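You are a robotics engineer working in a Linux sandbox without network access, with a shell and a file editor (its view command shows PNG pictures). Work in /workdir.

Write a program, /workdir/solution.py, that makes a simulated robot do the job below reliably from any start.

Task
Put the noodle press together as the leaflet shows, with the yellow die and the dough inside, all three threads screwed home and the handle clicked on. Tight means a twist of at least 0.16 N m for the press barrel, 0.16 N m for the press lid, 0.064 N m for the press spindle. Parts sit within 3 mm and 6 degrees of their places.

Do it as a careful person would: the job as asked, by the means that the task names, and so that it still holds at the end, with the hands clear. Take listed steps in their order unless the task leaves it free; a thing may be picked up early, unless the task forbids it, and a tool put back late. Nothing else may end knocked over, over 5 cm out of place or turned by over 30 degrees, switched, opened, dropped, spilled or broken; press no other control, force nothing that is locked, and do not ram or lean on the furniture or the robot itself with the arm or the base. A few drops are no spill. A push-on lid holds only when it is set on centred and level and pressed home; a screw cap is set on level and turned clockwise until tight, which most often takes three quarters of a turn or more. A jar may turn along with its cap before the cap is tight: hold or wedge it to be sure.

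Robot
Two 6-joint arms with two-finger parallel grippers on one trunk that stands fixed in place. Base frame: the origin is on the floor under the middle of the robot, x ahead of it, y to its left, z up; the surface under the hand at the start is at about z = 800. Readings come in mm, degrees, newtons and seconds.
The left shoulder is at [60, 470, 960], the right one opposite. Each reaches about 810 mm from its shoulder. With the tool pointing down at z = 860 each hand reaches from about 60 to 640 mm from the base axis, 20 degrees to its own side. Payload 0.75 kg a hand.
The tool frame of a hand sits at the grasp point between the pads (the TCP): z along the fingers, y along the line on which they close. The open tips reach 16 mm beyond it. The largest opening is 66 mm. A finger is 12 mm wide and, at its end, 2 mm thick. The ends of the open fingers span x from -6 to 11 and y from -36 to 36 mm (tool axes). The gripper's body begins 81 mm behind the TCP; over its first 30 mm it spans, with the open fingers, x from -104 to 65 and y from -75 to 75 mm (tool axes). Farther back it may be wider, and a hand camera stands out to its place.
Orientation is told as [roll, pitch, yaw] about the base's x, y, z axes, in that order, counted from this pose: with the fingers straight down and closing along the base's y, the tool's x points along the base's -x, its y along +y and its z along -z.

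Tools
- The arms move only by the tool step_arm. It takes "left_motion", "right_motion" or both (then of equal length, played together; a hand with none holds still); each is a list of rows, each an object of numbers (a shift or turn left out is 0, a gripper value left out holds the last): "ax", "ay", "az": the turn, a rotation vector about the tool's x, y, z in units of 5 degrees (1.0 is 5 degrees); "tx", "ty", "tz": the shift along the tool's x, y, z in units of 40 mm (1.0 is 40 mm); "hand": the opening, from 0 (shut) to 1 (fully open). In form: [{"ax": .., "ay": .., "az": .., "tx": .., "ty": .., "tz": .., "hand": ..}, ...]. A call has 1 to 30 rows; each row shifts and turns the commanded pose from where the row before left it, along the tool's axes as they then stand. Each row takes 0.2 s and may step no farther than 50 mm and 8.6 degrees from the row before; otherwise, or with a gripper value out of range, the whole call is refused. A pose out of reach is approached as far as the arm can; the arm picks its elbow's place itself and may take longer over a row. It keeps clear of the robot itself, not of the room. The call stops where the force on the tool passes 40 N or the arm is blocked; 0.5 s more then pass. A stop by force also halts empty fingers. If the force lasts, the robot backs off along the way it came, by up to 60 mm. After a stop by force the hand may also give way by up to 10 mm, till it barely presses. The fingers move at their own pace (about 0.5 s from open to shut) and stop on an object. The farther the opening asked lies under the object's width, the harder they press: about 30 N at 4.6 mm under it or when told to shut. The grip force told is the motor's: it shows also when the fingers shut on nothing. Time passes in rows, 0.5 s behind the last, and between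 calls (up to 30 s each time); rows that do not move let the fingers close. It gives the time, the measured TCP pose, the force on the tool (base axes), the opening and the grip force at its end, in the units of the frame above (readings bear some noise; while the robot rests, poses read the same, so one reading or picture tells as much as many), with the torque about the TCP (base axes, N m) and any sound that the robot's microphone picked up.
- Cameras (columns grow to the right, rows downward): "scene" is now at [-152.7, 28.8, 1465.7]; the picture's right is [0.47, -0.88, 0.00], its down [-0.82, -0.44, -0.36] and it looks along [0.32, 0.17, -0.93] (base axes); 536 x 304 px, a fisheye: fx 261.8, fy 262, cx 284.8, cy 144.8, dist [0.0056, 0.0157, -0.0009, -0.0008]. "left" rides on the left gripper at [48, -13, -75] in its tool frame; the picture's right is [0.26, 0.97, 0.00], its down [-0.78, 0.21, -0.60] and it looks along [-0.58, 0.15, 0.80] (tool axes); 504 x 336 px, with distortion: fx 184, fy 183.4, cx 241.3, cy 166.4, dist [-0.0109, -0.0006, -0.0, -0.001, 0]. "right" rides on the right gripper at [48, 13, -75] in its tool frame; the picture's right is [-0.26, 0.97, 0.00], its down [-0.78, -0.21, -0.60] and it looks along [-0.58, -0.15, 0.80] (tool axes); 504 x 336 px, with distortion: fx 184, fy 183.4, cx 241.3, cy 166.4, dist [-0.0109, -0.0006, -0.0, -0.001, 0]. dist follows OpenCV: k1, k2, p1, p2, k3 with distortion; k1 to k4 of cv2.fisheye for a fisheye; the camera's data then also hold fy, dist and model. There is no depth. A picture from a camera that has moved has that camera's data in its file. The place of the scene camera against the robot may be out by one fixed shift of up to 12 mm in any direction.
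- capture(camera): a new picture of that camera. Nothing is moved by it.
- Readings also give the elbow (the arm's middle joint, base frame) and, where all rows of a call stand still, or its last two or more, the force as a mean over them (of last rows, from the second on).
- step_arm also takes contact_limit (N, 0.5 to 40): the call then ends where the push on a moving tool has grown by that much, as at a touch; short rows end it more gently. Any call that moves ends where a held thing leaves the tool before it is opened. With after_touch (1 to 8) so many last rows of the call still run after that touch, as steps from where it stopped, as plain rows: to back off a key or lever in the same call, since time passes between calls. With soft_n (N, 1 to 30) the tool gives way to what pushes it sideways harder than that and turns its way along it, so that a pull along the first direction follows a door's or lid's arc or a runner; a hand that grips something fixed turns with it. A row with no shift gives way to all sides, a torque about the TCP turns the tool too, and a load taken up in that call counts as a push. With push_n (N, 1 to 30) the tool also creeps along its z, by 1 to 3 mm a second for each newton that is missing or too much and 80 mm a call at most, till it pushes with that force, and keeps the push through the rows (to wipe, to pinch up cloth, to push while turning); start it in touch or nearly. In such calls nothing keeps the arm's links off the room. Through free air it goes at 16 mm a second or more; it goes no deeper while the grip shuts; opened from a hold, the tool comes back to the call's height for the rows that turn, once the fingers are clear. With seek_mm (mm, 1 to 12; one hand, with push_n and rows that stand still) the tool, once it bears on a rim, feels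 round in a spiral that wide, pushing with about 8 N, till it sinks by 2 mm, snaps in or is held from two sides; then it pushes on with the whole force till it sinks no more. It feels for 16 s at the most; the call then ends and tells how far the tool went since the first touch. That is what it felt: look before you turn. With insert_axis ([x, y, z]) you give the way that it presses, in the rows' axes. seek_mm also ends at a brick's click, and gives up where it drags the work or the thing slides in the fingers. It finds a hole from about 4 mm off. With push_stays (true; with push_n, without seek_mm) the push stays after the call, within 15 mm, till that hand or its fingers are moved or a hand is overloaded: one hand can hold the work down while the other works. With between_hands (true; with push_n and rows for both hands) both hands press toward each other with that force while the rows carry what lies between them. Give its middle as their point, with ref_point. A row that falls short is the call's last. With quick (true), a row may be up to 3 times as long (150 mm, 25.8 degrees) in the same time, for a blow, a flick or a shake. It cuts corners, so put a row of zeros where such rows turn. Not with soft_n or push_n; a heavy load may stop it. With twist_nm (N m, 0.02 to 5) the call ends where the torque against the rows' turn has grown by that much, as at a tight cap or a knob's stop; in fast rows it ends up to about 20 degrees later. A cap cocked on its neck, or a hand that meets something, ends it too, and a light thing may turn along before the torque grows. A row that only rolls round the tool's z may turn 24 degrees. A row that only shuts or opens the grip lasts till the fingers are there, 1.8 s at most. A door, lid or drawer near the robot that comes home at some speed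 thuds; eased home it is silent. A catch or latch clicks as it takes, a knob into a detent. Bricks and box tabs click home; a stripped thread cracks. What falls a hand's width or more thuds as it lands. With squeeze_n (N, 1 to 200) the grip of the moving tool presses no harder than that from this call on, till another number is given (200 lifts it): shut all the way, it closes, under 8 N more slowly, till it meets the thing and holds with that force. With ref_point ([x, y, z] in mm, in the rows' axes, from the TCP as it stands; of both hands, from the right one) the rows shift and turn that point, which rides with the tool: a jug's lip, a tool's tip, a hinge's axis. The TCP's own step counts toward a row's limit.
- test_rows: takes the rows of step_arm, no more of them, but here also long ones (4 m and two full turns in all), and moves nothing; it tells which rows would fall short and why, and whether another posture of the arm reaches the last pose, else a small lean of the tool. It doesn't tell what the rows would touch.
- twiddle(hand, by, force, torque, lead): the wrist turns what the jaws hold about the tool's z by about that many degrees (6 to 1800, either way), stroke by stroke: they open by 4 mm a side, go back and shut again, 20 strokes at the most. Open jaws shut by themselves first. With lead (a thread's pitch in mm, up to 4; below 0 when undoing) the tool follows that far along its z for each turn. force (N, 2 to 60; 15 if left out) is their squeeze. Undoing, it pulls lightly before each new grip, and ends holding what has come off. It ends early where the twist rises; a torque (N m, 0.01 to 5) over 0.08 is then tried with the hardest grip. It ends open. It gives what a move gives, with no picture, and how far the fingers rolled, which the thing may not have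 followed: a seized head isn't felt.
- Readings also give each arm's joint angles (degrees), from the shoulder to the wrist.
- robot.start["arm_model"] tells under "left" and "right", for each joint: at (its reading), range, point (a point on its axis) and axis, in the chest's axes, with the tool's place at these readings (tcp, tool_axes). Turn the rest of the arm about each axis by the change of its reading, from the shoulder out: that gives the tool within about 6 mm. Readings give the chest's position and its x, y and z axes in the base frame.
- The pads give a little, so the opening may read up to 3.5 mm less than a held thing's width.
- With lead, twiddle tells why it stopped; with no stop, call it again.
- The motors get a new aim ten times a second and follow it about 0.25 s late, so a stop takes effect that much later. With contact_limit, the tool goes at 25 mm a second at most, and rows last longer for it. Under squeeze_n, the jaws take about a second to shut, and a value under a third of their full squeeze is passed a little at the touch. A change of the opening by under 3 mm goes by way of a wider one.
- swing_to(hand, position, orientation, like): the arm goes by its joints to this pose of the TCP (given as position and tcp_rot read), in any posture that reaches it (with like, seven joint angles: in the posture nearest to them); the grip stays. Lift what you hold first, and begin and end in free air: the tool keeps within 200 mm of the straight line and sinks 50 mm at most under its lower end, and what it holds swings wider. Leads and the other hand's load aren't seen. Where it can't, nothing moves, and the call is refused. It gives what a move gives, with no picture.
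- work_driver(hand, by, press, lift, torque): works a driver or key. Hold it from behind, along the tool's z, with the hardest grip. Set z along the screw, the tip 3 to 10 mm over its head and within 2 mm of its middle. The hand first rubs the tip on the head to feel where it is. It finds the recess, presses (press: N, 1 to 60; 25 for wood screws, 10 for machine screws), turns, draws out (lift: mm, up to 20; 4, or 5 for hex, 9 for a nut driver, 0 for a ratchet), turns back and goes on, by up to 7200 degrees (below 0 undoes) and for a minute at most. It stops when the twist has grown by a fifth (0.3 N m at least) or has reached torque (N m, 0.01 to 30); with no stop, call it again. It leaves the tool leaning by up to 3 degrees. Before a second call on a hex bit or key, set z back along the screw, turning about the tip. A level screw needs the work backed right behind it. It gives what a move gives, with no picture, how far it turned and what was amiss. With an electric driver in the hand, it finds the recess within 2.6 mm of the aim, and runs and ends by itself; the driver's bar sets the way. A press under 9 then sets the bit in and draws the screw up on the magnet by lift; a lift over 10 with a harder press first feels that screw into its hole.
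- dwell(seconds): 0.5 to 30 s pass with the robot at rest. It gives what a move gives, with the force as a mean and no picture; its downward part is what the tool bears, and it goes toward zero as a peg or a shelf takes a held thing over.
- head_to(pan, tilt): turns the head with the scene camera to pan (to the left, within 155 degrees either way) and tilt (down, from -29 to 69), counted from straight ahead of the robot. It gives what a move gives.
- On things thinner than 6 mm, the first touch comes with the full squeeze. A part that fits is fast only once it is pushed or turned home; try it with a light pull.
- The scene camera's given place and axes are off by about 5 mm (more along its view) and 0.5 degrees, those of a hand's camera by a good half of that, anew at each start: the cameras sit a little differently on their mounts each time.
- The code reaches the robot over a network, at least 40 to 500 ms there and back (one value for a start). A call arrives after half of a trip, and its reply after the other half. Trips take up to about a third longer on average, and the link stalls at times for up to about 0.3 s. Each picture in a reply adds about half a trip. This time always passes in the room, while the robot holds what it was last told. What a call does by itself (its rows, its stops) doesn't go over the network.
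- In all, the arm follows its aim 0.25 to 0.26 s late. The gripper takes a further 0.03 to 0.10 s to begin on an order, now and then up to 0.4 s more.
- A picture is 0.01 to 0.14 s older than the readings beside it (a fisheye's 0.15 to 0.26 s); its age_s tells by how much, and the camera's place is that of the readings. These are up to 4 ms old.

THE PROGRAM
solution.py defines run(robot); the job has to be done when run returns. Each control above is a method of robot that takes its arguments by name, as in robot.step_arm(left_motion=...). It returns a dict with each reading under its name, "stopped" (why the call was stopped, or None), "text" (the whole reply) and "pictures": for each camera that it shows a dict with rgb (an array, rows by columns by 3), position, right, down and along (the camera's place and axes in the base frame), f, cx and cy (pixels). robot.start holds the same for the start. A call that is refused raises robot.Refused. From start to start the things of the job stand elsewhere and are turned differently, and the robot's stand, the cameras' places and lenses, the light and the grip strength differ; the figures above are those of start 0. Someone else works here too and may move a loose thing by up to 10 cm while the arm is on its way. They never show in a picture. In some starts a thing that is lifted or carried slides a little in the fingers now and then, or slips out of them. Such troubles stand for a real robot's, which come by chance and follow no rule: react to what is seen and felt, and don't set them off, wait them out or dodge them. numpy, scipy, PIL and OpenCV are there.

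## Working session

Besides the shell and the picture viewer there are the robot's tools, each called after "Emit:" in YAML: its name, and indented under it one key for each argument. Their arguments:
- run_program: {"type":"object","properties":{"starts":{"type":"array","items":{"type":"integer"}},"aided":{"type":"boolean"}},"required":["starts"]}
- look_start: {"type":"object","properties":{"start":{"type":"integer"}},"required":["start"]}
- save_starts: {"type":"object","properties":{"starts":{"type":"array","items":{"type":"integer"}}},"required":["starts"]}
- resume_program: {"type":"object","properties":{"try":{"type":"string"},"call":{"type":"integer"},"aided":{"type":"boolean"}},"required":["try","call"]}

Start 0 reads:
t: 0.0
left_position: [346.6, 411.9, 1131.5]
left_tcp_rot: [0.2, 0.6, -0.1]
left_ft_force: [-0.2, -0.2, 0.0]
left_ft_torque: [0.0, 0.0, 0.0]
left_opening: 66.0
left_finger_force: 0.1
left_joint angles: [11.5, -10.9, 0.0, 88.3, -0.1, 103.3, 11.3]
left_elbow: [61.8, 470.1, 1266.2]
right_position: [395.4, -469.3, 1035.8]
right_tcp_rot: [0.1, 0.7, -0.1]
right_ft_force: [1.1, 1.4, -0.5]
right_ft_torque: [0.03, 0.0, 0.05]
right_opening: 66.0
right_finger_force: 0.0
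right_joint angles: [0.1, -3.8, 0.0, 99.2, 0.1, 85.4, 0.1]
right_elbow: [99.0, -470.0, 1262.9]
chest position: [-0.0, 0.0, 960.2]
chest axes: [[1.0, 0.0, 0.0], [0.0, 1.0, 0.0], [0.0, 0.0, 1.0]]
head pan, tilt: [27.9, 68.8]
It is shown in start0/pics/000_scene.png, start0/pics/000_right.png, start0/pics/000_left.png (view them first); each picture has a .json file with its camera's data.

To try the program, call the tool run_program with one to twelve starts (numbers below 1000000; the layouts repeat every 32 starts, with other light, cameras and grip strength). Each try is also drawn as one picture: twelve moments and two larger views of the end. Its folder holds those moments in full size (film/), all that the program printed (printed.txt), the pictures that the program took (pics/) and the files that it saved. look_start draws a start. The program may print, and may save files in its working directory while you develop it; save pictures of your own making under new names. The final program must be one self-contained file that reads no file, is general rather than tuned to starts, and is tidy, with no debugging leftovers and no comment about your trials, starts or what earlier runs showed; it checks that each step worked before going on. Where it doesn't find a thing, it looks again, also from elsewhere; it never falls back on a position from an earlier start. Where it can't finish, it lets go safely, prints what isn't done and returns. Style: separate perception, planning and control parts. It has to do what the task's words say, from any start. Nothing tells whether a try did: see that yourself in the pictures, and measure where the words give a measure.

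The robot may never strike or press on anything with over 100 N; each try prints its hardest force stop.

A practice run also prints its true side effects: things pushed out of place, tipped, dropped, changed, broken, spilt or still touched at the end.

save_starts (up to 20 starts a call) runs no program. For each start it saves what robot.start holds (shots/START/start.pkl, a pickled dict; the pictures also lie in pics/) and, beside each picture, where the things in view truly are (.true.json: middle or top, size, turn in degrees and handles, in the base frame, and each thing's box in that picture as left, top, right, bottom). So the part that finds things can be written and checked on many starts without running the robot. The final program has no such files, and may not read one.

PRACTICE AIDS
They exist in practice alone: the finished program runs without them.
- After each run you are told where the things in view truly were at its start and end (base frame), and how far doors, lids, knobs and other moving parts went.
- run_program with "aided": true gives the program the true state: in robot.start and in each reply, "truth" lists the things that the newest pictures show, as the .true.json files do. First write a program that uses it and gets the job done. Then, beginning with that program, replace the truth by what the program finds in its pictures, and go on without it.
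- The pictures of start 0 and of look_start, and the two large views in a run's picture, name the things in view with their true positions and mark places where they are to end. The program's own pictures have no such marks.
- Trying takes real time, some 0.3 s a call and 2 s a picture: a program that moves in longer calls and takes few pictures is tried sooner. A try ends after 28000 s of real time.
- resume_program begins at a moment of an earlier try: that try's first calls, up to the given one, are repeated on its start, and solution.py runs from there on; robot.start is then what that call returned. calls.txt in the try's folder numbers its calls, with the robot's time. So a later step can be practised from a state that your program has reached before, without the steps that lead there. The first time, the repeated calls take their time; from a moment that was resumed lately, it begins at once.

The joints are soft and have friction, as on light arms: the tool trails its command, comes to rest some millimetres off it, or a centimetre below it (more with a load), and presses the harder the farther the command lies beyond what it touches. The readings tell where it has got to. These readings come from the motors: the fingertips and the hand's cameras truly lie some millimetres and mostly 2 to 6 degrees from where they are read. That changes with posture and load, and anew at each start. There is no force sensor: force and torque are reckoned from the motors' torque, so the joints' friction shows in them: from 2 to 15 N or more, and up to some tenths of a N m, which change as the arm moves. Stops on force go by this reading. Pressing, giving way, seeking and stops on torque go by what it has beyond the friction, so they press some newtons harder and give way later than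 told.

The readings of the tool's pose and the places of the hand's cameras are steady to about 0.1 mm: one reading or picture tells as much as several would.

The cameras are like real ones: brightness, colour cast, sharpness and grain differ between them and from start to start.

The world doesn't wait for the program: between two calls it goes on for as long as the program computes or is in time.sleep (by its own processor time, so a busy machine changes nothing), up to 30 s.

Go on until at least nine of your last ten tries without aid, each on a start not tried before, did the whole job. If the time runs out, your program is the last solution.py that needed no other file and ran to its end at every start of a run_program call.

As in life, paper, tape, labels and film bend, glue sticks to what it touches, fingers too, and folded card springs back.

```bash
cd /workdir; ls -laR . | head -50; cat start0/pics/*.json; nproc; free -g; python3 -c "import numpy, scipy, cv2, PIL; print(numpy.__version__, scipy.__version__, cv2.__version__, PIL.__version__)"; pip list 2>/dev/null
```

```text
.:
total 16
drwxr-xr-x  4 agent agent 4096 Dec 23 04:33 .
drwxr-xr-x 22 root  root  4096 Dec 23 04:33 ..
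drwxr-xr-x  2 agent agent 4096 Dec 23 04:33 pics
drwxr-xr-x  3 agent agent 4096 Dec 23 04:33 start0

./pics:
total 8
drwxr-xr-x 2 agent agent 4096 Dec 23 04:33 .
drwxr-xr-x 4 agent agent 4096 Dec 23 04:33 ..

./start0:
total 12
drwxr-xr-x 3 agent agent 4096 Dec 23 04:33 .
drwxr-xr-x 4 agent agent 4096 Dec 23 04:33 ..
drwxr-xr-x 2 agent agent 4096 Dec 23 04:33 pics

./start0/pics:
total 672
drwxr-xr-x 2 agent agent   4096 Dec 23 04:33 .
drwxr-xr-x 3 agent agent   4096 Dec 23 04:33 ..
-rw-r--r-- 1 agent agent    272 Jan  1  1970 000_left.json
-rw-r--r-- 1 agent agent 226789 Jan  1  1970 000_left.png
-rw-r--r-- 1 agent agent    275 Jan  1  1970 000_right.json
-rw-r--r-- 1 agent agent 204054 Jan  1  1970 000_right.png
-rw-r--r-- 1 agent agent    272 Jan  1  1970 000_scene.json
-rw-r--r-- 1 agent agent 232744 Jan  1  1970 000_scene.png
{"position": [299.8, 399.2, 1206.9], "right": [-0.254, 0.9671, 0.0066], "down": [0.7836, 0.2018, 0.5876], "along": [0.5669, 0.1545, -0.8091], "f": 184.0, "cx": 241.3, "cy": 166.4, "fy": 183.4, "dist": [-0.0109, -0.0006, -0.0, -0.001, 0], "model": "radial", "age_s": 0.092}{"position": [348.4, -456.9, 1111.0], "right": [0.2586, 0.966, -0.0016], "down": [0.7833, -0.2088, 0.5855], "along": [0.5652, -0.1527, -0.8107], "f": 184.0, "cx": 241.3, "cy": 166.4, "fy": 183.4, "dist": [-0.0109, -0.0006, -0.0, -0.001, 0], "model": "radial", "age_s": 0.067}{"position": [-152.7, 28.8, 1465.7], "right": [0.4683, -0.8836, 0.0], "down": [-0.8235, -0.4365, -0.3624], "along": [0.3202, 0.1697, -0.932], "f": 261.8, "cx": 284.8, "cy": 144.8, "fy": 262.0, "dist": [0.0056, 0.0157, -0.0009, -0.0008], "model": "fisheye", "age_s": 0.185}2
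               total        used        free      shared  buff/cache   available
Mem:               3           0           3           0           0           3
Swap:              0           0           0
2.3.5 1.16.1 4.12.0 12.3.0
```

View /workdir/start0/pics/000_scene.png

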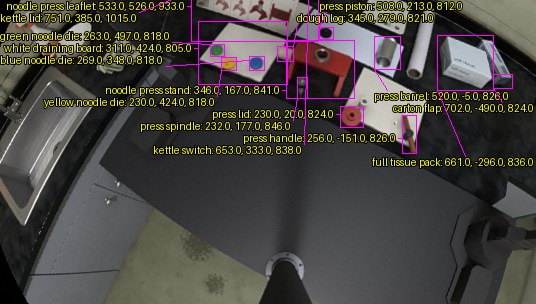

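View /workdir/start0/pics/000_right.png

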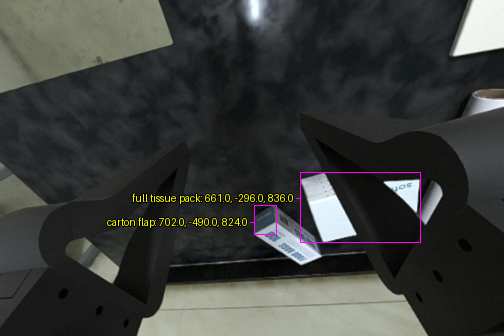

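View /workdir/start0/pics/000_left.png

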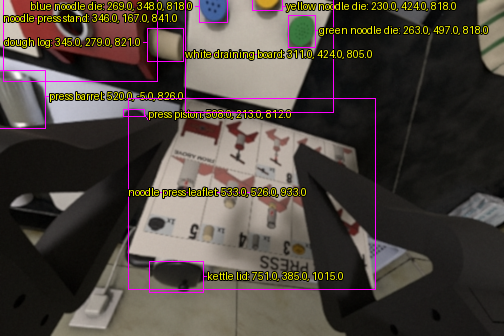

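Emit:
save_starts:
  starts: [0,1,2,3,4,5,6,7,8,9,10,11,12,13,14,15]

```text
shots/0: start.pkl, pics/000_scene.true.json, pics/000_right.true.json, pics/000_left.true.json
shots/1: start.pkl, pics/000_scene.true.json, pics/000_right.true.json, pics/000_left.true.json
shots/2: start.pkl, pics/000_scene.true.json, pics/000_right.true.json, pics/000_left.true.json
shots/3: start.pkl, pics/000_scene.true.json, pics/000_right.true.json, pics/000_left.true.json
shots/4: start.pkl, pics/000_scene.true.json, pics/000_right.true.json, pics/000_left.true.json
shots/5: start.pkl, pics/000_scene.true.json, pics/000_right.true.json, pics/000_left.true.json
shots/6: start.pkl, pics/000_scene.true.json, pics/000_right.true.json, pics/000_left.true.json
shots/7: start.pkl, pics/000_scene.true.json, pics/000_right.true.json, pics/000_left.true.json
shots/8: start.pkl, pics/000_scene.true.json, pics/000_right.true.json, pics/000_left.true.json
shots/9: start.pkl, pics/000_scene.true.json, pics/000_right.true.json, pics/000_left.true.json
shots/10: start.pkl, pics/000_scene.true.json, pics/000_right.true.json, pics/000_left.true.json
shots/11: start.pkl, pics/000_scene.true.json, pics/000_right.true.json, pics/000_left.true.json
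shots/12: start.pkl, pics/000_scene.true.json, pics/000_right.true.json, pics/000_left.true.json
shots/13: start.pkl, pics/000_scene.true.json, pics/000_right.true.json, pics/000_left.true.json
shots/14: start.pkl, pics/000_scene.true.json, pics/000_right.true.json, pics/000_left.true.json
shots/15: start.pkl, pics/000_scene.true.json, pics/000_right.true.json, pics/000_left.true.json
```

Emit:
look_start:
  start: 1

```text
t: 0.0
left_position: [319.6, 269.8, 1120.9]
left_tcp_rot: [0.5, 0.6, -0.1]
left_ft_force: [-0.4, -0.4, -0.1]
left_ft_torque: [0.02, 0.01, -0.02]
left_opening: 66.0
left_finger_force: 0.1
left_joint angles: [37.6, -4.5, 0.0, 83.6, 0.0, 101.7, 37.5]
left_elbow: [87.9, 447.9, 1264.3]
right_position: [287.1, -29.4, 1045.1]
right_tcp_rot: [-0.9, 0.5, 0.2]
right_ft_force: [0.6, -0.3, 0.8]
right_ft_torque: [0.01, -0.01, -0.01]
right_opening: 66.0
right_finger_force: 0.1
right_joint angles: [62.7, 30.9, 0.0, 47.9, 0.0, 102.2, 62.5]
right_elbow: [153.9, -287.9, 1187.0]
chest position: [0.0, 0.0, 959.9]
chest axes: [[1.0, 0.0, 0.0], [0.0, 1.0, 0.0], [0.0, 0.0, 1.0]]
head pan, tilt: [34.3, 58.6]
pictures: runs/002_start1/pics/000_scene.png, runs/002_start1/pics/000_right.png, runs/002_start1/pics/000_left.png
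```

```bash
cd /workdir; ls shots/0 shots/0/pics; cat shots/0/pics/000_scene.true.json; echo; python3 -c "
import pickle
d=pickle.load(open('shots/0/start.pkl','rb'))
for k,v in d.items():
    if k=='pictures':
        for c,p in v.items():
            print(c,{a:(b if a!='rgb' else b.shape) for a,b in p.items()})
    else: print(k,':',v)
"
```

```text
shots/0:
pics
start.pkl

shots/0/pics:
000_left.json
000_left.png
000_left.true.json
000_right.json
000_right.png
000_right.true.json
000_scene.json
000_scene.png
000_scene.true.json
{"time_s": 0.0, "things": [{"name": "noodle press stand", "centre": [346.0, 167.0, 841.0], "size": [170.0, 144.0, 82.0], "yaw": -85.0, "tilt": 0, "foot_top_z": [800.0, 882.0], "box": [286, 40, 354, 98]}, {"name": "yellow noodle die", "centre": [230.0, 424.0, 818.0], "size": [44.0, 44.0, 16.0], "yaw": -53.0, "tilt": 0, "foot_top_z": [810.0, 826.0], "box": [221, 57, 236, 70]}, {"name": "dough log", "centre": [345.0, 279.0, 821.0], "size": [41.0, 41.0, 50.0], "yaw": 4.0, "tilt": 90, "foot_top_z": [792.0, 849.0], "box": [277, 46, 293, 61]}, {"name": "press piston", "centre": [508.0, 213.0, 812.0], "size": [44.0, 44.0, 24.0], "yaw": 88.0, "tilt": 0, "foot_top_z": [800.0, 824.0], "box": [319, 27, 333, 39]}, {"name": "press barrel", "centre": [520.0, -5.0, 826.0], "size": [52.0, 52.0, 100.0], "yaw": 91.0, "tilt": 90, "foot_top_z": [795.0, 857.0], "box": [374, 36, 400, 69]}, {"name": "press lid", "centre": [230.0, 20.0, 824.0], "size": [60.0, 60.0, 31.0], "yaw": -58.0, "tilt": 18, "foot_top_z": [796.0, 851.0], "box": [340, 106, 363, 127]}, {"name": "press spindle", "centre": [232.0, 177.0, 846.0], "size": [26.0, 26.0, 92.0], "yaw": -171.0, "tilt": 0, "foot_top_z": [800.0, 892.0], "box": [297, 77, 307, 98]}, {"name": "press handle", "centre": [256.0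, -151.0, 826.0], "size": [113.0, 24.0, 32.0], "yaw": 32.0, "tilt": 0, "foot_top_z": [810.0, 842.0], "box": [402, 115, 416, 153]}, {"name": "noodle press leaflet", "centre": [533.0, 526.0, 933.0], "size": [420.0, 193.0, 265.0], "yaw": -92.0, "tilt": 0, "foot_top_z": [800.0, 1065.0], "box": [191, -73, 318, 41]}, {"name": "blue noodle die", "centre": [269.0, 348.0, 818.0], "size": [44.0, 44.0, 16.0], "yaw": -88.0, "tilt": 0, "foot_top_z": [810.0, 826.0], "box": [249, 56, 264, 70]}, {"name": "white draining board", "centre": [311.0, 424.0, 805.0], "size": [230.0, 190.0, 10.0], "yaw": -88.0, "tilt": 0, "foot_top_z": [800.0, 810.0], "box": [198, 21, 287, 84]}, {"name": "green noodle die", "centre": [263.0, 497.0, 818.0], "size": [44.0, 44.0, 16.0], "yaw": -88.0, "tilt": 0, "foot_top_z": [810.0, 826.0], "box": [210, 44, 224, 56]}, {"name": "carton flap", "centre": [702.0, -490.0, 824.0], "handles": [[702.0, -491.0, 806.0]], "moves": "turns", "axis": [-0.55, 0.83, 0.0], "pivot": [702.0, -490.0, 853.0], "now": 0.0, "shut_open": [0.0, 170.0], "box": [493, 74, 512, 88]}, {"name": "full tissue pack", "centre": [661.0, -296.0, 836.0], "corners": [[745.0, -367.0, 802.0], [704.0, -195.0, 802.0], [577.0, -225.0, 870.0], [618.0, -397.0, 802.0]], "top_z": 872.0, "box": [437, 35, 493, 90]}, {"name": "kettle lid", "centre": [751.0, 385.0, 1015.0], "handles": [[750.0, 401.0, 1038.0]], "moves": "turns", "axis": [1.0, 0.0, 0.0], "pivot": [750.0, 326.0, 1015.0], "now": -0.0, "shut_open": [0.0, 82.0], "box": [297, -67, 331, -51]}, {"name": "kettle switch", "centre": [653.0, 333.0, 838.0], "handles": [[649.0, 330.0, 842.0]], "moves": "turns", "axis": [0.5, -0.87, 0.0], "pivot": [687.0, 352.0, 838.0], "now": 0.0, "shut_open": [0.0, 14.0], "box": [308, -11, 315, -3]}]}
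stopped : None
text : t: 0.0
left_position: [346.6, 411.9, 1131.5]
left_tcp_rot: [0.2, 0.6, -0.1]
left_ft_force: [-0.2, -0.2, 0.0]
left_ft_torque: [0.0, 0.0, 0.0]
left_opening: 66.0
left_finger_force: 0.1
left_joint angles: [11.5, -10.9, 0.0, 88.3, -0.1, 103.3, 11.3]
left_elbow: [61.8, 470.1, 1266.2]
right_position: [395.4, -469.3, 1035.8]
right_tcp_rot: [0.1, 0.7, -0.1]
right_ft_force: [1.1, 1.4, -0.5]
right_ft_torque: [0.03, 0.0, 0.05]
right_opening: 66.0
right_finger_force: 0.0
right_joint angles: [0.1, -3.8, 0.0, 99.2, 0.1, 85.4, 0.1]
right_elbow: [99.0, -470.0, 1262.9]
chest position: [-0.0, 0.0, 960.2]
chest axes: [[1.0, 0.0, 0.0], [0.0, 1.0, 0.0], [0.0, 0.0, 1.0]]
head pan, tilt: [27.9, 68.8]
t : 0.0
left_position : [346.6, 411.9, 1131.5]
left_tcp_rot : [0.2, 0.6, -0.1]
left_ft_force : [-0.2, -0.2, 0.0]
left_ft_torque : [0.0, 0.0, 0.0]
left_opening : 66.0
left_finger_force : 0.1
left_joint angles : [11.5, -10.9, 0.0, 88.3, -0.1, 103.3, 11.3]
left_elbow : [61.8, 470.1, 1266.2]
right_position : [395.4, -469.3, 1035.8]
right_tcp_rot : [0.1, 0.7, -0.1]
right_ft_force : [1.1, 1.4, -0.5]
right_ft_torque : [0.03, 0.0, 0.05]
right_opening : 66.0
right_finger_force : 0.0
right_joint angles : [0.1, -3.8, 0.0, 99.2, 0.1, 85.4, 0.1]
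right_elbow : [99.0, -470.0, 1262.9]
chest position : [-0.0, 0.0, 960.2]
chest axes : [[1.0, 0.0, 0.0], [0.0, 1.0, 0.0], [0.0, 0.0, 1.0]]
head pan, tilt : [27.9, 68.8]
scene {'position': array([-152.7,   28.8, 1465.7]), 'right': array([ 0.4683, -0.8836,  0.    ]), 'down': array([-0.8235, -0.4365, -0.3624]), 'along': array([ 0.3202,  0.1697, -0.932 ]), 'f': 261.8, 'cx': 284.8, 'cy': 144.8, 'fy': 262.0, 'dist': array([ 0.0056,  0.0157, -0.0009, -0.0008]), 'model': 'fisheye', 'age_s': 0.185, 'rgb': (304, 536, 3)}
right {'position': array([ 348.4, -456.9, 1111. ]), 'right': array([ 0.2586,  0.966 , -0.0016]), 'down': array([ 0.7833, -0.2088,  0.5855]), 'along': array([ 0.5652, -0.1527, -0.8107]), 'f': 184.0, 'cx': 241.3, 'cy': 166.4, 'fy': 183.4, 'dist': array([-0.0109, -0.0006, -0.    , -0.001 ,  0.    ]), 'model': 'radial', 'age_s': 0.067, 'rgb': (336, 504, 3)}
left {'position': array([ 299.8,  399.2, 1206.9]), 'right': array([-0.254 ,  0.9671,  0.0066]), 'down': array([0.7836, 0.2018, 0.5876]), 'along': array([ 0.5669,  0.1545, -0.8091]), 'f': 184.0, 'cx': 241.3, 'cy': 166.4, 'fy': 183.4, 'dist': array([-0.0109, -0.0006, -0.    , -0.001 ,  0.    ]), 'model': 'radial', 'age_s': 0.092, 'rgb': (336, 504, 3)}
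arm_model : {'left': {'at': [11.48, -10.86, 0.0, 88.26, -0.05, 103.29, 11.35], 'range': [[-175.0, 175.0], [-104.0, 70.0], [0.0, 0.0], [2.0, 178.0], [-175.0, 175.0], [-105.0, 126.0], [-175.0, 175.0]], 'point': [[60.0, 470.0, -48.0], [60.0, 470.0, 0.0], [60.0, 470.0, 0.0], [61.9, 469.6, 305.8], [253.2, 430.8, 349.5], [348.8, 411.3, 371.3], [347.6, 411.7, 266.6]], 'axis': [[0.0, 0.0, -1.0], [0.1991, 0.98, 0.0], [0.0, 0.0, 0.0], [0.1991, 0.98, 0.0], [-0.9564, 0.1943, -0.2181], [0.1989, 0.98, 0.0009], [0.0116, -0.0033, 0.9999]], 'slides': [False, False, False, False, False, False, False], 'tcp': [346.6, 412.0, 171.6], 'tool_axes': [[-0.9999, 0.0013, 0.0108], [0.0014, 1.0, 0.0033], [-0.0108, 0.0033, -0.9999]]}, 'right': {'at': [0.06, -3.83, 0.0, 99.15, 0.11, 85.43, 0.11], 'range': [[-175.0, 175.0], [-104.0, 70.0], [0.0, 0.0], [2.0, 178.0], [-175.0, 175.0], [-105.0, 126.0], [-175.0, 175.0]], 'point': [[60.0, -470.0, -48.1], [60.0, -470.0, 0.0], [60.0, -470.0, 0.0], [99.4, -470.0, 303.3], [298.5, -469.7, 284.8], [398.1, -469.6, 275.5], [396.7, -469.4, 170.7]], 'axis': [[0.0, 0.0, 1.0], [-0.0011, 1.0, 0.0], [0.0, 0.0, 0.0], [-0.0011, 1.0, 0.0], [0.9957, 0.0011, -0.0928], [-0.0009, 1.0, 0.002], [-0.0131, 0.002, -0.9999]], 'slides': [False, False, False, False, False, False, False], 'tcp': [395.5, -469.2, 75.8], 'tool_axes': [[-0.9999, 0.0017, 0.0123], [0.0018, 1.0, 0.002], [-0.0123, 0.002, -0.9999]]}}
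```

View /workdir/runs/002_start1/pics/000_scene.png

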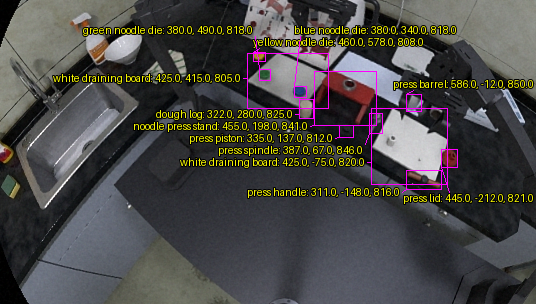

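Emit:
save_starts:
  starts: [16,17,18,19,20,21,22,23,24,25,26,27,28,29,30,31]

```text
shots/16: start.pkl, pics/000_scene.true.json, pics/000_right.true.json, pics/000_left.true.json
shots/17: start.pkl, pics/000_scene.true.json, pics/000_right.true.json, pics/000_left.true.json
shots/18: start.pkl, pics/000_scene.true.json, pics/000_right.true.json, pics/000_left.true.json
shots/19: start.pkl, pics/000_scene.true.json, pics/000_right.true.json, pics/000_left.true.json
shots/20: start.pkl, pics/000_scene.true.json, pics/000_right.true.json, pics/000_left.true.json
shots/21: start.pkl, pics/000_scene.true.json, pics/000_right.true.json, pics/000_left.true.json
shots/22: start.pkl, pics/000_scene.true.json, pics/000_right.true.json, pics/000_left.true.json
shots/23: start.pkl, pics/000_scene.true.json, pics/000_right.true.json, pics/000_left.true.json
shots/24: start.pkl, pics/000_scene.true.json, pics/000_right.true.json, pics/000_left.true.json
shots/25: start.pkl, pics/000_scene.true.json, pics/000_right.true.json, pics/000_left.true.json
shots/26: start.pkl, pics/000_scene.true.json, pics/000_right.true.json, pics/000_left.true.json
shots/27: start.pkl, pics/000_scene.true.json, pics/000_right.true.json, pics/000_left.true.json
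shots/28: start.pkl, pics/000_scene.true.json, pics/000_right.true.json, pics/000_left.true.json
shots/29: start.pkl, pics/000_scene.true.json, pics/000_right.true.json, pics/000_left.true.json
shots/30: start.pkl, pics/000_scene.true.json, pics/000_right.true.json, pics/000_left.true.json
shots/31: start.pkl, pics/000_scene.true.json, pics/000_right.true.json, pics/000_left.true.json
```

```bash
cd /workdir; mkdir -p dev; cat > dev/tab.py <<'E'
import json,glob,collections
D=collections.defaultdict(dict)
for s in range(32):
    for c in ('scene','left','right'):
        try: t=json.load(open(f'shots/{s}/pics/000_{c}.true.json'))
        except: continue
        for th in t['things']:
            D[th['name']][(s,tuple(th['centre']))]=th
for n,v in D.items():
    if any(k in n for k in ('press','die','dough','board')):
        print('##',n)
        for (s,_),th in sorted(v.items()):
            print(s,[int(x) for x in th['centre']],th.get('size'),th.get('yaw'),th.get('tilt'),th.get('foot_top_z'))
    else: print('#',n,len(v))
E
python3 dev/tab.py > dev/tab.txt; grep '^#' dev/tab.txt; awk '/^#/{p=0} /^## (noodle press stand|press barrel|press lid|press spindle|dough)/{p=1} p' dev/tab.txt | tr -d '[]' | sed 's/\.0//g'
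```

```text
## noodle press stand
## yellow noodle die
## dough log
## press piston
## press barrel
## press lid
## press spindle
## press handle
## noodle press leaflet
## blue noodle die
## white draining board
## green noodle die
# carton flap 3
# full tissue pack 3
# kettle lid 5
# kettle switch 9
# large folded baking paper sheet 24
# unwrapped baking paper roll 3
# food bag carton 1
# kitchen scale tare button 1
## noodle press stand
0 346, 167, 841 170, 144, 82 -85 0 800, 882
1 455, 198, 841 170, 144, 82 -88 0 800, 882
2 385, 121, 841 170, 144, 82 -93 0 800, 882
3 343, 161, 841 170, 144, 82 -99 0 800, 882
4 435, 70, 841 170, 144, 82 -90 0 800, 882
5 463, 154, 841 170, 144, 82 85 0 800, 882
6 407, 185, 841 170, 144, 82 -77 0 800, 882
7 400, 102, 841 170, 144, 82 -104 0 800, 882
8 339, 65, 841 170, 144, 82 5 0 800, 882
9 335, 120, 841 170, 144, 82 -90 0 800, 882
10 354, 114, 841 170, 144, 82 6 0 800, 882
11 301, 62, 841 170, 144, 82 98 0 800, 882
12 463, 94, 841 170, 144, 82 92 0 800, 882
13 343, 189, 841 170, 144, 82 6 0 800, 882
14 486, 59, 841 170, 144, 82 -96 0 800, 882
15 368, 117, 841 170, 144, 82 -86 0 800, 882
16 361, 156, 841 170, 144, 82 -82 0 800, 882
17 358, 49, 841 170, 144, 82 0 0 800, 882
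18 335, 70, 841 170, 144, 82 -90 0 800, 882
19 433, 69, 841 170, 144, 82 22 0 800, 882
20 428, 70, 841 170, 144, 82 -91 0 800, 882
21 312, 109, 841 170, 144, 82 -83 0 800, 882
22 340, 56, 841 170, 144, 82 -91 0 800, 882
23 421, 56, 841 170, 144, 82 -8 0 800, 882
24 435, 120, 841 170, 144, 82 -90 0 800, 882
25 479, 63, 841 170, 144, 82 -93 0 800, 882
26 335, 120, 841 170, 144, 82 -90 0 800, 882
27 318, 169, 841 170, 144, 82 -46 0 800, 882
28 382, 68, 841 170, 144, 82 0 0 800, 882
29 434, 107, 841 170, 144, 82 -90 0 800, 882
30 468, 54, 841 170, 144, 82 16 0 800, 882
31 353, 93, 841 170, 144, 82 -177 0 800, 882
## dough log
0 345, 279, 821 41, 41, 50 4 90 792, 849
1 322, 280, 825 41, 41, 50 102 0 800, 850
2 285, 359, 835 41, 41, 50 -129 0 810, 860
3 372, 347, 835 41, 41, 50 -60 0 810, 860
4 421, 329, 835 41, 41, 50 97 0 810, 860
5 437, 401, 835 41, 41, 50 174 0 810, 860
6 488, 376, 835 41, 41, 50 27 0 810, 860
7 384, 355, 835 41, 41, 50 -165 0 810, 860
8 354, 327, 835 41, 41, 50 -76 0 810, 860
9 210, 257, 825 41, 41, 50 -31 0 800, 850
10 348, 547, 820 41, 41, 50 -7 90 796, 844
11 454, 180, 825 41, 41, 50 15 1 800, 851
12 494, 294, 835 41, 41, 50 -70 0 810, 860
13 345, 385, 835 41, 41, 50 81 0 810, 860
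14 518, 487, 825 41, 41, 50 -19 0 800, 850
15 441, 399, 835 41, 41, 50 81 0 810, 860
16 384, 273, 829 41, 41, 50 171 51 794, 863
17 259, 327, 835 41, 41, 50 126 0 810, 860
18 350, 427, 835 41, 41, 50 -90 0 810, 860
19 497, 329, 835 41, 41, 50 -178 0 810, 860
20 471, 216, 835 41, 41, 50 -173 0 810, 860
21 382, 547, 820 41, 41, 50 -176 90 792, 849
22 391, 291, 835 41, 41, 50 -174 0 810, 860
23 482, 403, 835 41, 41, 50 110 0 810, 860
24 479, 389, 835 41, 41, 50 -114 0 810, 860
25 483, 231, 835 41, 41, 50 -80 0 810, 860
26 216, 146, 825 41, 41, 50 -152 0 800, 850
27 402, 337, 835 41, 41, 50 15 0 810, 860
28 380, 296, 835 41, 41, 50 165 0 810, 860
29 343, 370, 835 41, 41, 50 -170 0 810, 860
30 532, 234, 835 41, 41, 50 7 0 810, 860
31 495, 122, 825 41, 41, 50 171 1 800, 851
## press barrel
0 520, -5, 826 52, 52, 100 91 90 795, 857
1 586, -12, 850 52, 52, 100 34 0 800, 900
2 540, -8, 850 52, 52, 100 170 0 800, 900
3 406, -36, 860 52, 52, 100 -33 0 810, 910
4 435, -44, 858 52, 52, 100 0 12 804, 912
5 548, -11, 860 52, 52, 100 118 0 810, 910
6 494, 28, 860 52, 52, 100 -176 0 810, 910
7 441, -105, 860 52, 52, 100 -22 0 810, 910
8 365, -76, 860 52, 52, 100 136 0 810, 910
9 380, -312, 825 52, 52, 100 -172 90 795, 856
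10 371, -284, 850 52, 52, 100 115 0 800, 900
11 423, -119, 860 52, 52, 100 -113 0 810, 910
12 499, -358, 850 52, 52, 100 160 0 800, 900
13 243, -44, 860 52, 52, 100 65 0 810, 910
14 515, -351, 850 52, 52, 100 129 0 800, 900
15 374, -215, 860 52, 52, 100 -84 0 810, 910
16 360, -160, 860 52, 52, 100 131 0 810, 910
17 570, -7, 850 52, 52, 100 25 0 800, 900
18 309, -366, 826 52, 52, 100 177 90 794, 858
19 519, -138, 860 52, 52, 100 -48 0 810, 910
20 441, -330, 850 52, 52, 100 99 0 800, 900
21 490, 84, 850 52, 52, 100 -169 0 800, 900
22 374, -114, 860 52, 52, 100 -156 0 810, 910
23 565, -13, 850 52, 52, 100 -96 0 800, 900
24 413, -207, 860 52, 52, 100 137 0 810, 910
25 475, -368, 850 52, 52, 100 135 0 800, 900
26 508, 223, 850 52, 52, 100 -166 0 800, 900
27 360, -28, 860 52, 52, 100 -37 0 810, 910
28 326, -151, 860 52, 52, 100 90 0 810, 910
29 539, -311, 826 52, 52, 100 -165 90 799, 853
30 386, -187, 860 52, 52, 100 161 0 810, 910
31 372, -37, 860 52, 52, 100 168 0 810, 910
## press lid
0 230, 20, 824 60, 60, 31 -58 18 796, 851
1 445, -212, 821 60, 60, 31 68 12 798, 844
2 426, -257, 822 60, 60, 31 -168 13 799, 845
3 297, -210, 825 60, 60, 31 40 0 810, 841
4 444, -151, 825 60, 60, 31 107 0 810, 841
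5 550, -152, 825 60, 60, 31 96 0 810, 841
6 567, -233, 815 60, 60, 31 -117 0 800, 831
7 366, -211, 825 60, 60, 31 -38 0 810, 841
8 487, -131, 816 60, 60, 31 -10 0 800, 831
9 405, -160, 825 60, 60, 31 171 0 810, 841
10 439, -31, 821 60, 60, 31 -101 11 799, 843
11 402, -311, 822 60, 60, 31 -24 14 798, 847
12 389, -153, 825 60, 60, 31 1 0 810, 841
13 501, 100, 816 60, 60, 31 18 0 800, 831
14 396, -133, 824 60, 60, 31 111 19 797, 851
15 499, -75, 816 60, 60, 31 76 1 800, 832
16 270, -135, 825 60, 60, 31 -28 0 810, 841
17 361, -132, 825 60, 60, 31 -65 0 810, 841
18 343, -85, 825 60, 60, 31 127 0 810, 841
19 440, -344, 815 60, 60, 31 -99 0 800, 831
20 390, -66, 825 60, 60, 31 -77 0 810, 841
21 382, -61, 825 60, 60, 31 108 0 810, 841
22 389, -209, 825 60, 60, 31 53 0 810, 841
23 502, -219, 825 60, 60, 31 154 0 810, 841
24 467, -111, 825 60, 60, 31 -136 0 810, 841
25 554, -205, 825 60, 60, 31 -127 0 810, 841
26 263, -49, 823 60, 60, 31 -136 15 799, 847
27 413, -115, 825 60, 60, 31 85 0 810, 841
28 445, -283, 821 60, 60, 31 17 11 799, 843
29 409, -250, 823 60, 60, 31 -99 16 799, 847
30 655, -303, 815 60, 60, 31 104 0 800, 831
31 486, -135, 822 60, 60, 31 93 14 800, 844
## press spindle
0 232, 177, 846 26, 26, 92 -171 0 800, 892
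1 387, 67, 846 26, 26, 92 -150 0 800, 892
2 257, -65, 846 26, 26, 92 24 0 800, 892
3 498, 187, 846 26, 26, 92 -5 0 800, 892
4 326, 24, 846 26, 26, 92 -40 0 800, 892
5 463, -129, 856 26, 26, 92 -152 0 810, 902
6 609, -41, 846 26, 26, 92 -93 0 800, 892
7 541, 180, 846 26, 26, 92 7 0 800, 892
8 417, -218, 856 26, 26, 92 -127 0 810, 902
9 448, 47, 846 26, 26, 92 -133 0 800, 892
10 366, -89, 856 26, 26, 92 -155 0 810, 902
11 363, -204, 856 26, 26, 92 144 0 810, 902
12 487, -154, 856 26, 26, 92 -170 0 810, 902
13 239, 74, 846 26, 26, 92 -150 0 800, 892
14 496, -129, 856 26, 26, 92 47 0 810, 902
15 494, -164, 846 26, 26, 92 -143 0 800, 892
16 232, 123, 846 26, 26, 92 -146 0 800, 892
17 350, -260, 856 26, 26, 92 -98 0 810, 902
18 227, -95, 856 26, 26, 92 -48 0 810, 902
19 360, -67, 856 26, 26, 92 -79 0 810, 902
20 320, 47, 846 26, 26, 92 -3 0 800, 892
21 216, -193, 846 26, 26, 92 143 0 800, 892
22 539, 19, 811 26, 26, 92 163 84 787, 834
23 487, -74, 856 26, 26, 92 -73 0 810, 902
24 489, 240, 846 26, 26, 92 -96 0 800, 892
25 365, -13, 846 26, 26, 92 -3 0 800, 892
26 566, 121, 811 26, 26, 92 -23 83 790, 832
27 221, -122, 846 26, 26, 92 135 0 800, 892
28 278, -327, 846 26, 26, 92 -37 0 800, 892
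29 318, 172, 846 26, 26, 92 124 0 800, 892
30 457, -166, 856 26, 26, 92 92 0 810, 902
31 257, -184, 846 26, 26, 92 28 0 800, 892
```

```bash
cd /workdir; awk '/^#/{p=0} /^## (yellow|press piston|press handle|noodle press leaflet|white)/{p=1} p' dev/tab.txt | tr -d '[]' | sed 's/\.0//g' | sed -E 's/ (44, 44, 16|44, 44, 24|113, 24, 32|420, 193, 265) / | /'
python3 - <<'E'
from PIL import Image
for k in range(2):
    W=Image.new('RGB',(536*3,304*3))
    for i in range(9):
        s=k*9+i
        W.paste(Image.open(f'/workdir/shots/{s}/pics/000_scene.png'),((i%3)*536,(i//3)*304))
    W.save(f'/workdir/dev/m{k}.png')
E
```

```text
## yellow noodle die
0 230, 424, 818 | -53 0 810, 826
1 460, 578, 808 | -80 0 800, 816
2 544, 110, 808 | -94 0 800, 816
3 233, 456, 818 | 126 0 810, 826
4 470, 435, 818 | -12 0 810, 826
5 549, 509, 818 | -79 0 810, 826
6 462, 538, 818 | 148 0 810, 826
7 370, 536, 808 | -168 0 800, 816
8 350, 256, 818 | -48 0 810, 826
9 216, 126, 808 | 136 0 800, 816
10 376, 432, 818 | -60 0 810, 826
11 350, 219, 818 | 177 0 810, 826
12 340, 63, 808 | 94 0 800, 816
13 213, 371, 813 | 96 23 796, 829
14 364, 283, 810 | 178 8 799, 821
15 360, 373, 818 | 0 0 810, 826
16 218, 306, 813 | -88 25 796, 830
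17 321, 498, 808 | -138 0 800, 816
18 348, 337, 818 | -100 0 810, 826
19 429, 230, 818 | 14 0 810, 826
20 608, 99, 808 | 169 0 800, 816
21 387, 409, 818 | -68 0 810, 826
22 395, 197, 813 | 10 26 795, 832
23 433, 202, 808 | -171 0 800, 816
24 326, 119, 808 | -82 0 800, 816
25 363, 265, 814 | 87 29 796, 832
26 237, 358, 818 | 151 0 810, 826
27 318, 413, 818 | -137 0 810, 826
28 376, 197, 814 | 68 30 794, 834
29 488, 235, 814 | -109 29 794, 834
30 366, 186, 808 | 177 0 800, 816
31 310, 415, 818 | -36 0 810, 826
## press piston
0 508, 213, 812 | 88 0 800, 824
1 335, 137, 812 | -154 0 800, 824
2 268, 128, 812 | 99 0 800, 824
3 216, 225, 812 | -168 0 800, 824
4 595, 97, 812 | -45 0 800, 824
5 668, 221, 812 | 166 0 800, 824
6 545, 173, 812 | -88 1 800, 825
7 496, 239, 819 | 78 23 797, 840
8 327, 431, 822 | -95 0 810, 834
9 374, 436, 822 | -164 0 810, 834
10 218, 104, 812 | 166 0 800, 824
11 208, 269, 820 | -91 26 799, 841
12 451, 452, 819 | -83 21 799, 838
13 330, 569, 817 | -12 17 798, 837
14 624, 157, 812 | -129 0 800, 824
15 522, 110, 812 | 52 0 800, 824
16 338, 412, 822 | -79 0 810, 834
17 325, 191, 818 | 61 18 797, 838
18 347, 236, 822 | 67 0 810, 834
19 481, 439, 818 | 166 21 798, 839
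20 386, 462, 812 | 175 0 800, 824
21 214, 267, 817 | -129 16 797, 837
22 503, 59, 812 | 137 1 800, 825
23 458, 339, 822 | 93 0 810, 834
24 590, 66, 812 | 79 0 800, 824
25 399, 342, 822 | -162 0 810, 834
26 473, 98, 812 | 111 0 800, 824
27 214, 372, 818 | 173 18 799, 836
28 252, 293, 817 | 46 17 796, 837
29 491, 438, 822 | 79 0 810, 834
30 501, 415, 822 | -159 0 810, 834
31 360, 220, 812 | -15 0 800, 824
## press handle
0 256, -151, 826 | 32 0 810, 842
1 311, -148, 816 | 100 0 800, 832
2 312, -224, 826 | 72 0 810, 842
3 215, 37, 816 | 104 0 800, 832
4 565, -329, 816 | 88 0 800, 832
5 386, -80, 826 | -64 0 810, 842
6 352, -164, 826 | -73 0 810, 842
7 533, 52, 816 | -94 0 800, 832
8 260, -246, 826 | -104 0 810, 842
9 252, -273, 812 | -21 90 796, 828
10 251, -210, 826 | 137 0 810, 842
11 267, -296, 826 | -165 0 810, 842
12 500, -40, 816 | 173 0 800, 832
13 273, -184, 826 | 52 0 810, 842
14 389, -336, 816 | 71 0 800, 832
15 293, -165, 826 | -79 0 810, 842
16 466, -212, 816 | 80 0 800, 832
17 307, -349, 816 | -19 0 800, 832
18 433, -216, 816 | 104 0 800, 832
19 418, -176, 826 | -126 0 810, 842
20 351, -192, 826 | -155 0 810, 842
21 360, -292, 816 | 152 0 800, 832
22 276, -261, 826 | 51 0 810, 842
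23 431, -270, 826 | 94 0 810, 842
24 309, -195, 816 | -95 0 800, 832
25 381, -220, 826 | -98 0 810, 842
26 252, -205, 826 | -96 0 810, 842
27 329, -148, 826 | -67 0 810, 842
28 440, -172, 826 | 20 0 810, 842
29 354, -112, 826 | 68 0 810, 842
30 528, -307, 816 | -74 0 800, 832
31 335, -142, 826 | -57 0 810, 842
## noodle press leaflet
0 533, 526, 933 | -92 0 800, 1065
3 540, 535, 933 | -90 0 800, 1065
4 640, 435, 933 | -90 0 800, 1065
7 640, 485, 933 | -90 0 800, 1065
8 531, 426, 933 | -88 0 800, 1065
10 540, 485, 933 | -90 0 800, 1065
11 540, 435, 933 | -90 0 800, 1065
13 540, 535, 933 | -90 0 800, 1065
16 540, 535, 933 | -90 0 800, 1065
17 526, 454, 933 | -91 0 800, 1065
18 519, 429, 933 | -89 0 800, 1065
21 540, 485, 933 | -90 0 800, 1065
22 590, 435, 933 | -90 0 800, 1065
26 533, 503, 933 | -90 0 800, 1065
27 540, 535, 933 | -90 0 800, 1065
28 590, 435, 933 | -90 0 800, 1065
## white draining board
0 311, 424, 805 230, 190, 10 -88 0 800, 810
1 425, -75, 820 230, 190, 40 -90 0 800, 840
1 425, 415, 805 230, 190, 10 -90 0 800, 810
2 375, -125, 820 230, 190, 40 -90 0 800, 840
2 375, 365, 805 230, 190, 10 -90 0 800, 810
3 308, 459, 805 230, 190, 10 -88 0 800, 810
4 417, 334, 805 230, 190, 10 -97 0 800, 810
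4 425, -175, 820 230, 190, 40 -90 0 800, 840
5 473, 401, 805 230, 190, 10 -91 0 800, 810
6 425, -75, 820 230, 190, 40 -90 0 800, 840
6 425, 439, 805 230, 190, 10 -88 0 800, 810
7 421, 360, 805 230, 190, 10 -87 0 800, 810
7 426, -167, 820 230, 190, 40 -101 0 800, 840
8 309, 325, 805 230, 190, 10 -91 0 800, 810
8 325, -175, 820 230, 190, 40 -90 0 800, 840
9 324, 358, 805 230, 190, 10 -86 0 800, 810
9 329, -137, 820 230, 190, 40 -88 0 800, 840
10 313, 378, 805 230, 190, 10 -91 0 800, 810
10 318, -121, 820 230, 190, 40 -91 0 800, 840
11 310, 330, 805 230, 190, 10 -90 0 800, 810
11 343, -183, 820 230, 190, 40 -90 0 800, 840
12 411, 322, 805 230, 190, 10 -85 0 800, 810
12 425, -175, 820 230, 190, 40 -90 0 800, 840
13 319, 437, 805 230, 190, 10 -87 0 800, 810
14 475, 315, 805 230, 190, 10 -90 0 800, 810
14 497, -170, 820 230, 190, 40 -91 0 800, 840
15 360, -121, 820 230, 190, 40 -91 0 800, 840
15 369, 367, 805 230, 190, 10 -86 0 800, 810
16 321, -84, 820 230, 190, 40 -90 0 800, 840
16 325, 415, 805 230, 190, 10 -90 0 800, 810
17 310, 323, 805 230, 190, 10 -93 0 800, 810
17 317, -170, 820 230, 190, 40 -91 0 800, 840
18 308, 346, 805 230, 190, 10 -90 0 800, 810
18 309, -181, 820 230, 190, 40 -92 0 800, 840
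19 418, 319, 805 230, 190, 10 -96 0 800, 810
19 425, -175, 820 230, 190, 40 -90 0 800, 840
20 418, 315, 805 230, 190, 10 -89 0 800, 810
20 425, -175, 820 230, 190, 40 -90 0 800, 840
21 322, 380, 805 230, 190, 10 -86 0 800, 810
21 335, -123, 820 230, 190, 40 -91 0 800, 840
22 363, -190, 820 230, 190, 40 -89 0 800, 840
22 376, 324, 805 230, 190, 10 -90 0 800, 810
23 403, 360, 805 230, 190, 10 -90 0 800, 810
23 425, -175, 820 230, 190, 40 -90 0 800, 840
24 420, 381, 805 230, 190, 10 -88 0 800, 810
24 445, -110, 820 230, 190, 40 -89 0 800, 840
25 469, 342, 805 230, 190, 10 -91 0 800, 810
25 475, -175, 820 230, 190, 40 -90 0 800, 840
26 325, 365, 805 230, 190, 10 -90 0 800, 810
26 341, -159, 820 230, 190, 40 -97 0 800, 840
27 325, -75, 820 230, 190, 40 -90 0 800, 840
27 325, 415, 805 230, 190, 10 -90 0 800, 810
28 353, -155, 820 230, 190, 40 -90 0 800, 840
28 370, 323, 805 230, 190, 10 -96 0 800, 810
29 429, 361, 805 230, 190, 10 -92 0 800, 810
29 436, -125, 820 230, 190, 40 -94 0 800, 840
30 475, -175, 820 230, 190, 40 -90 0 800, 840
30 476, 347, 805 230, 190, 10 -91 0 800, 810
31 375, -125, 820 230, 190, 40 -90 0 800, 840
31 375, 412, 805 230, 190, 10 -90 0 800, 810
```

View /workdir/dev/m0.png

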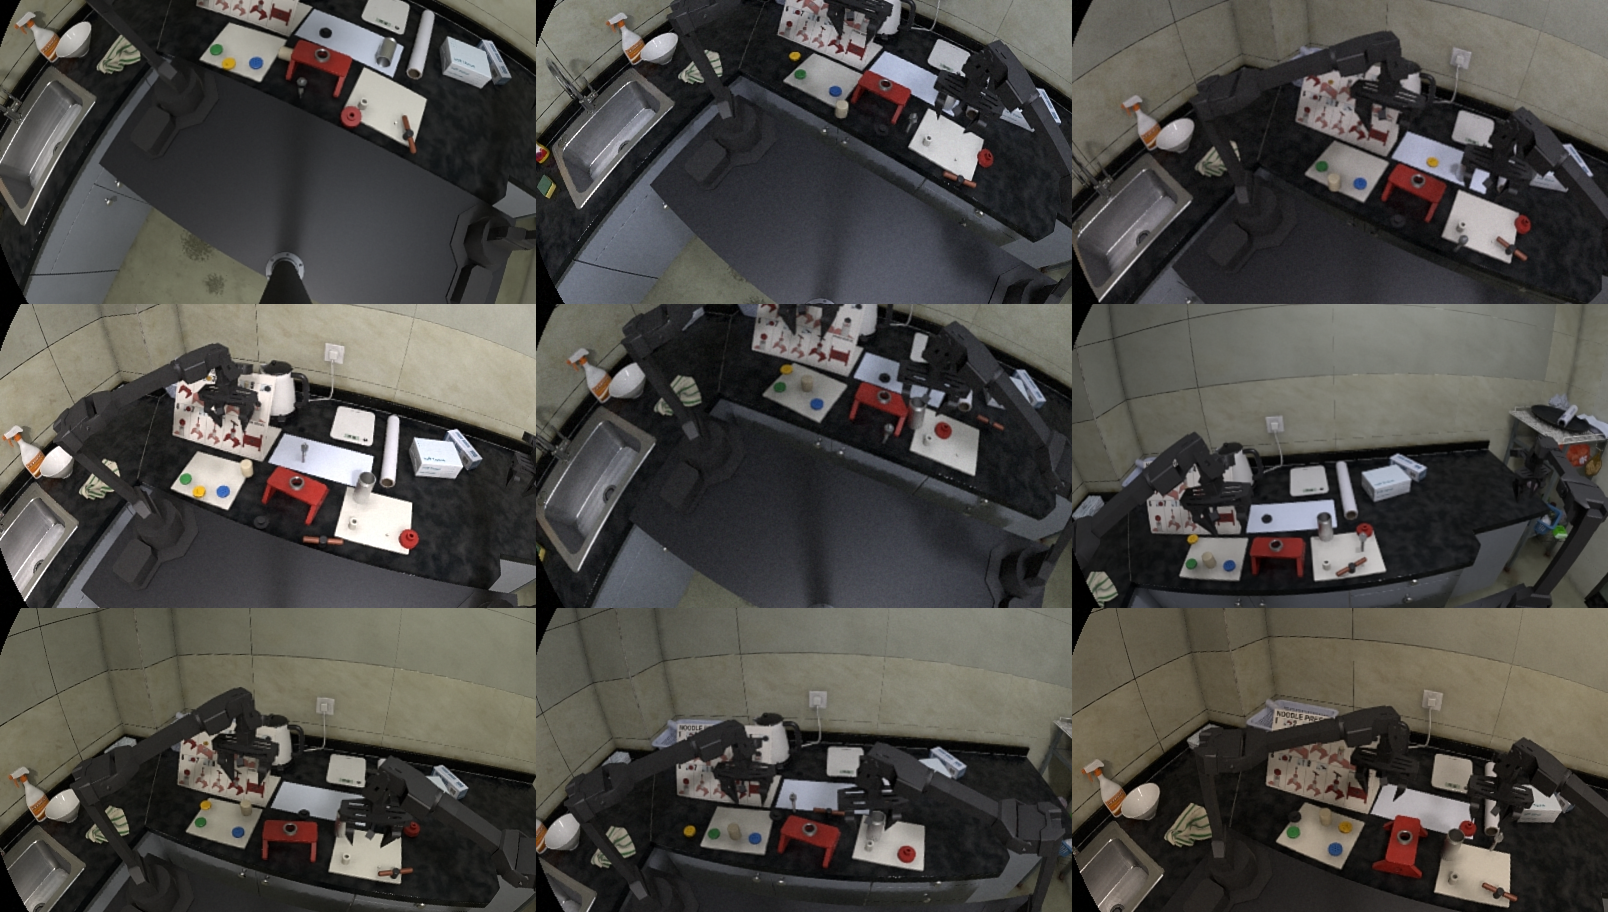

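```bash
cd /workdir; cat > solution.py <<'E'
import numpy as np, os, sys, time
from scipy.spatial.transform import Rotation as Rot
R0=np.diag([-1.,1,-1])
def rpy(a): return Rot.from_euler('xyz',a,degrees=True).as_matrix()@R0
def torpy(R): return Rot.from_matrix(R@R0).as_euler('xyz',degrees=True)
def rows(p,R,p2,R2,mm=40,deg=8):
    rv=Rot.from_matrix(R.T@R2).as_rotvec(degrees=True)
    n=int(max(1,np.ceil(np.linalg.norm(p2-p)/mm),np.ceil(np.linalg.norm(rv)/deg)))
    out=[]
    for i in range(n):
        d=R.T@(p2-p)/n/40
        out.append(dict(tx=d[0],ty=d[1],tz=d[2],ax=rv[0]/n/5,ay=rv[1]/n/5,az=rv[2]/n/5))
        R=R@Rot.from_rotvec(rv/n,degrees=True).as_matrix()
    return [{k:float(v) for k,v in r.items()} for r in out]
def run(robot):
    print(os.getcwd(), os.listdir('.'), os.path.exists('/workdir/dev'), sys.version, dir(robot))
    s=robot.start
    print(s.keys())
    def go(h,p,a):
        nonlocal s
        r=rows(np.array(s[h+'_position']),rpy(s[h+'_tcp_rot']),np.array(p,float),rpy(a))
        t=time.time()
        s=robot.step_arm(**{h+'_motion':r})
        print(h,p,a,'->',s[h+'_position'],s[h+'_tcp_rot'],s['stopped'],s['t'],list(s['pictures']),time.time()-t)
    go('left',[330,520,1050],[0,-20,0])
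    print(s['text'])
    s2=robot.capture(camera='left'); print(s2['text'], s2.keys())
    go('left',[400,560,1000],[0,-30,0])
    robot.capture(camera='left')
    go('left',[400,440,1000],[0,-30,0])
    robot.capture(camera='left')
    go('left',[400,440,930],[0,-30,0])
    robot.capture(camera='left')
    go('left',[400,560,930],[0,-30,0])
    robot.capture(camera='left')
    go('left',[400,640,930],[0,-30,0])
    robot.capture(camera='left')
    go('left',[300,400,1100],[0,0,0])
    go('left',[330,150,960],[0,0,0])
    robot.capture(camera='left')
    s=robot.head_to(pan=5,tilt=45); print(s['text'])
    robot.capture(camera='scene')
E
```

```text
(no output)
```

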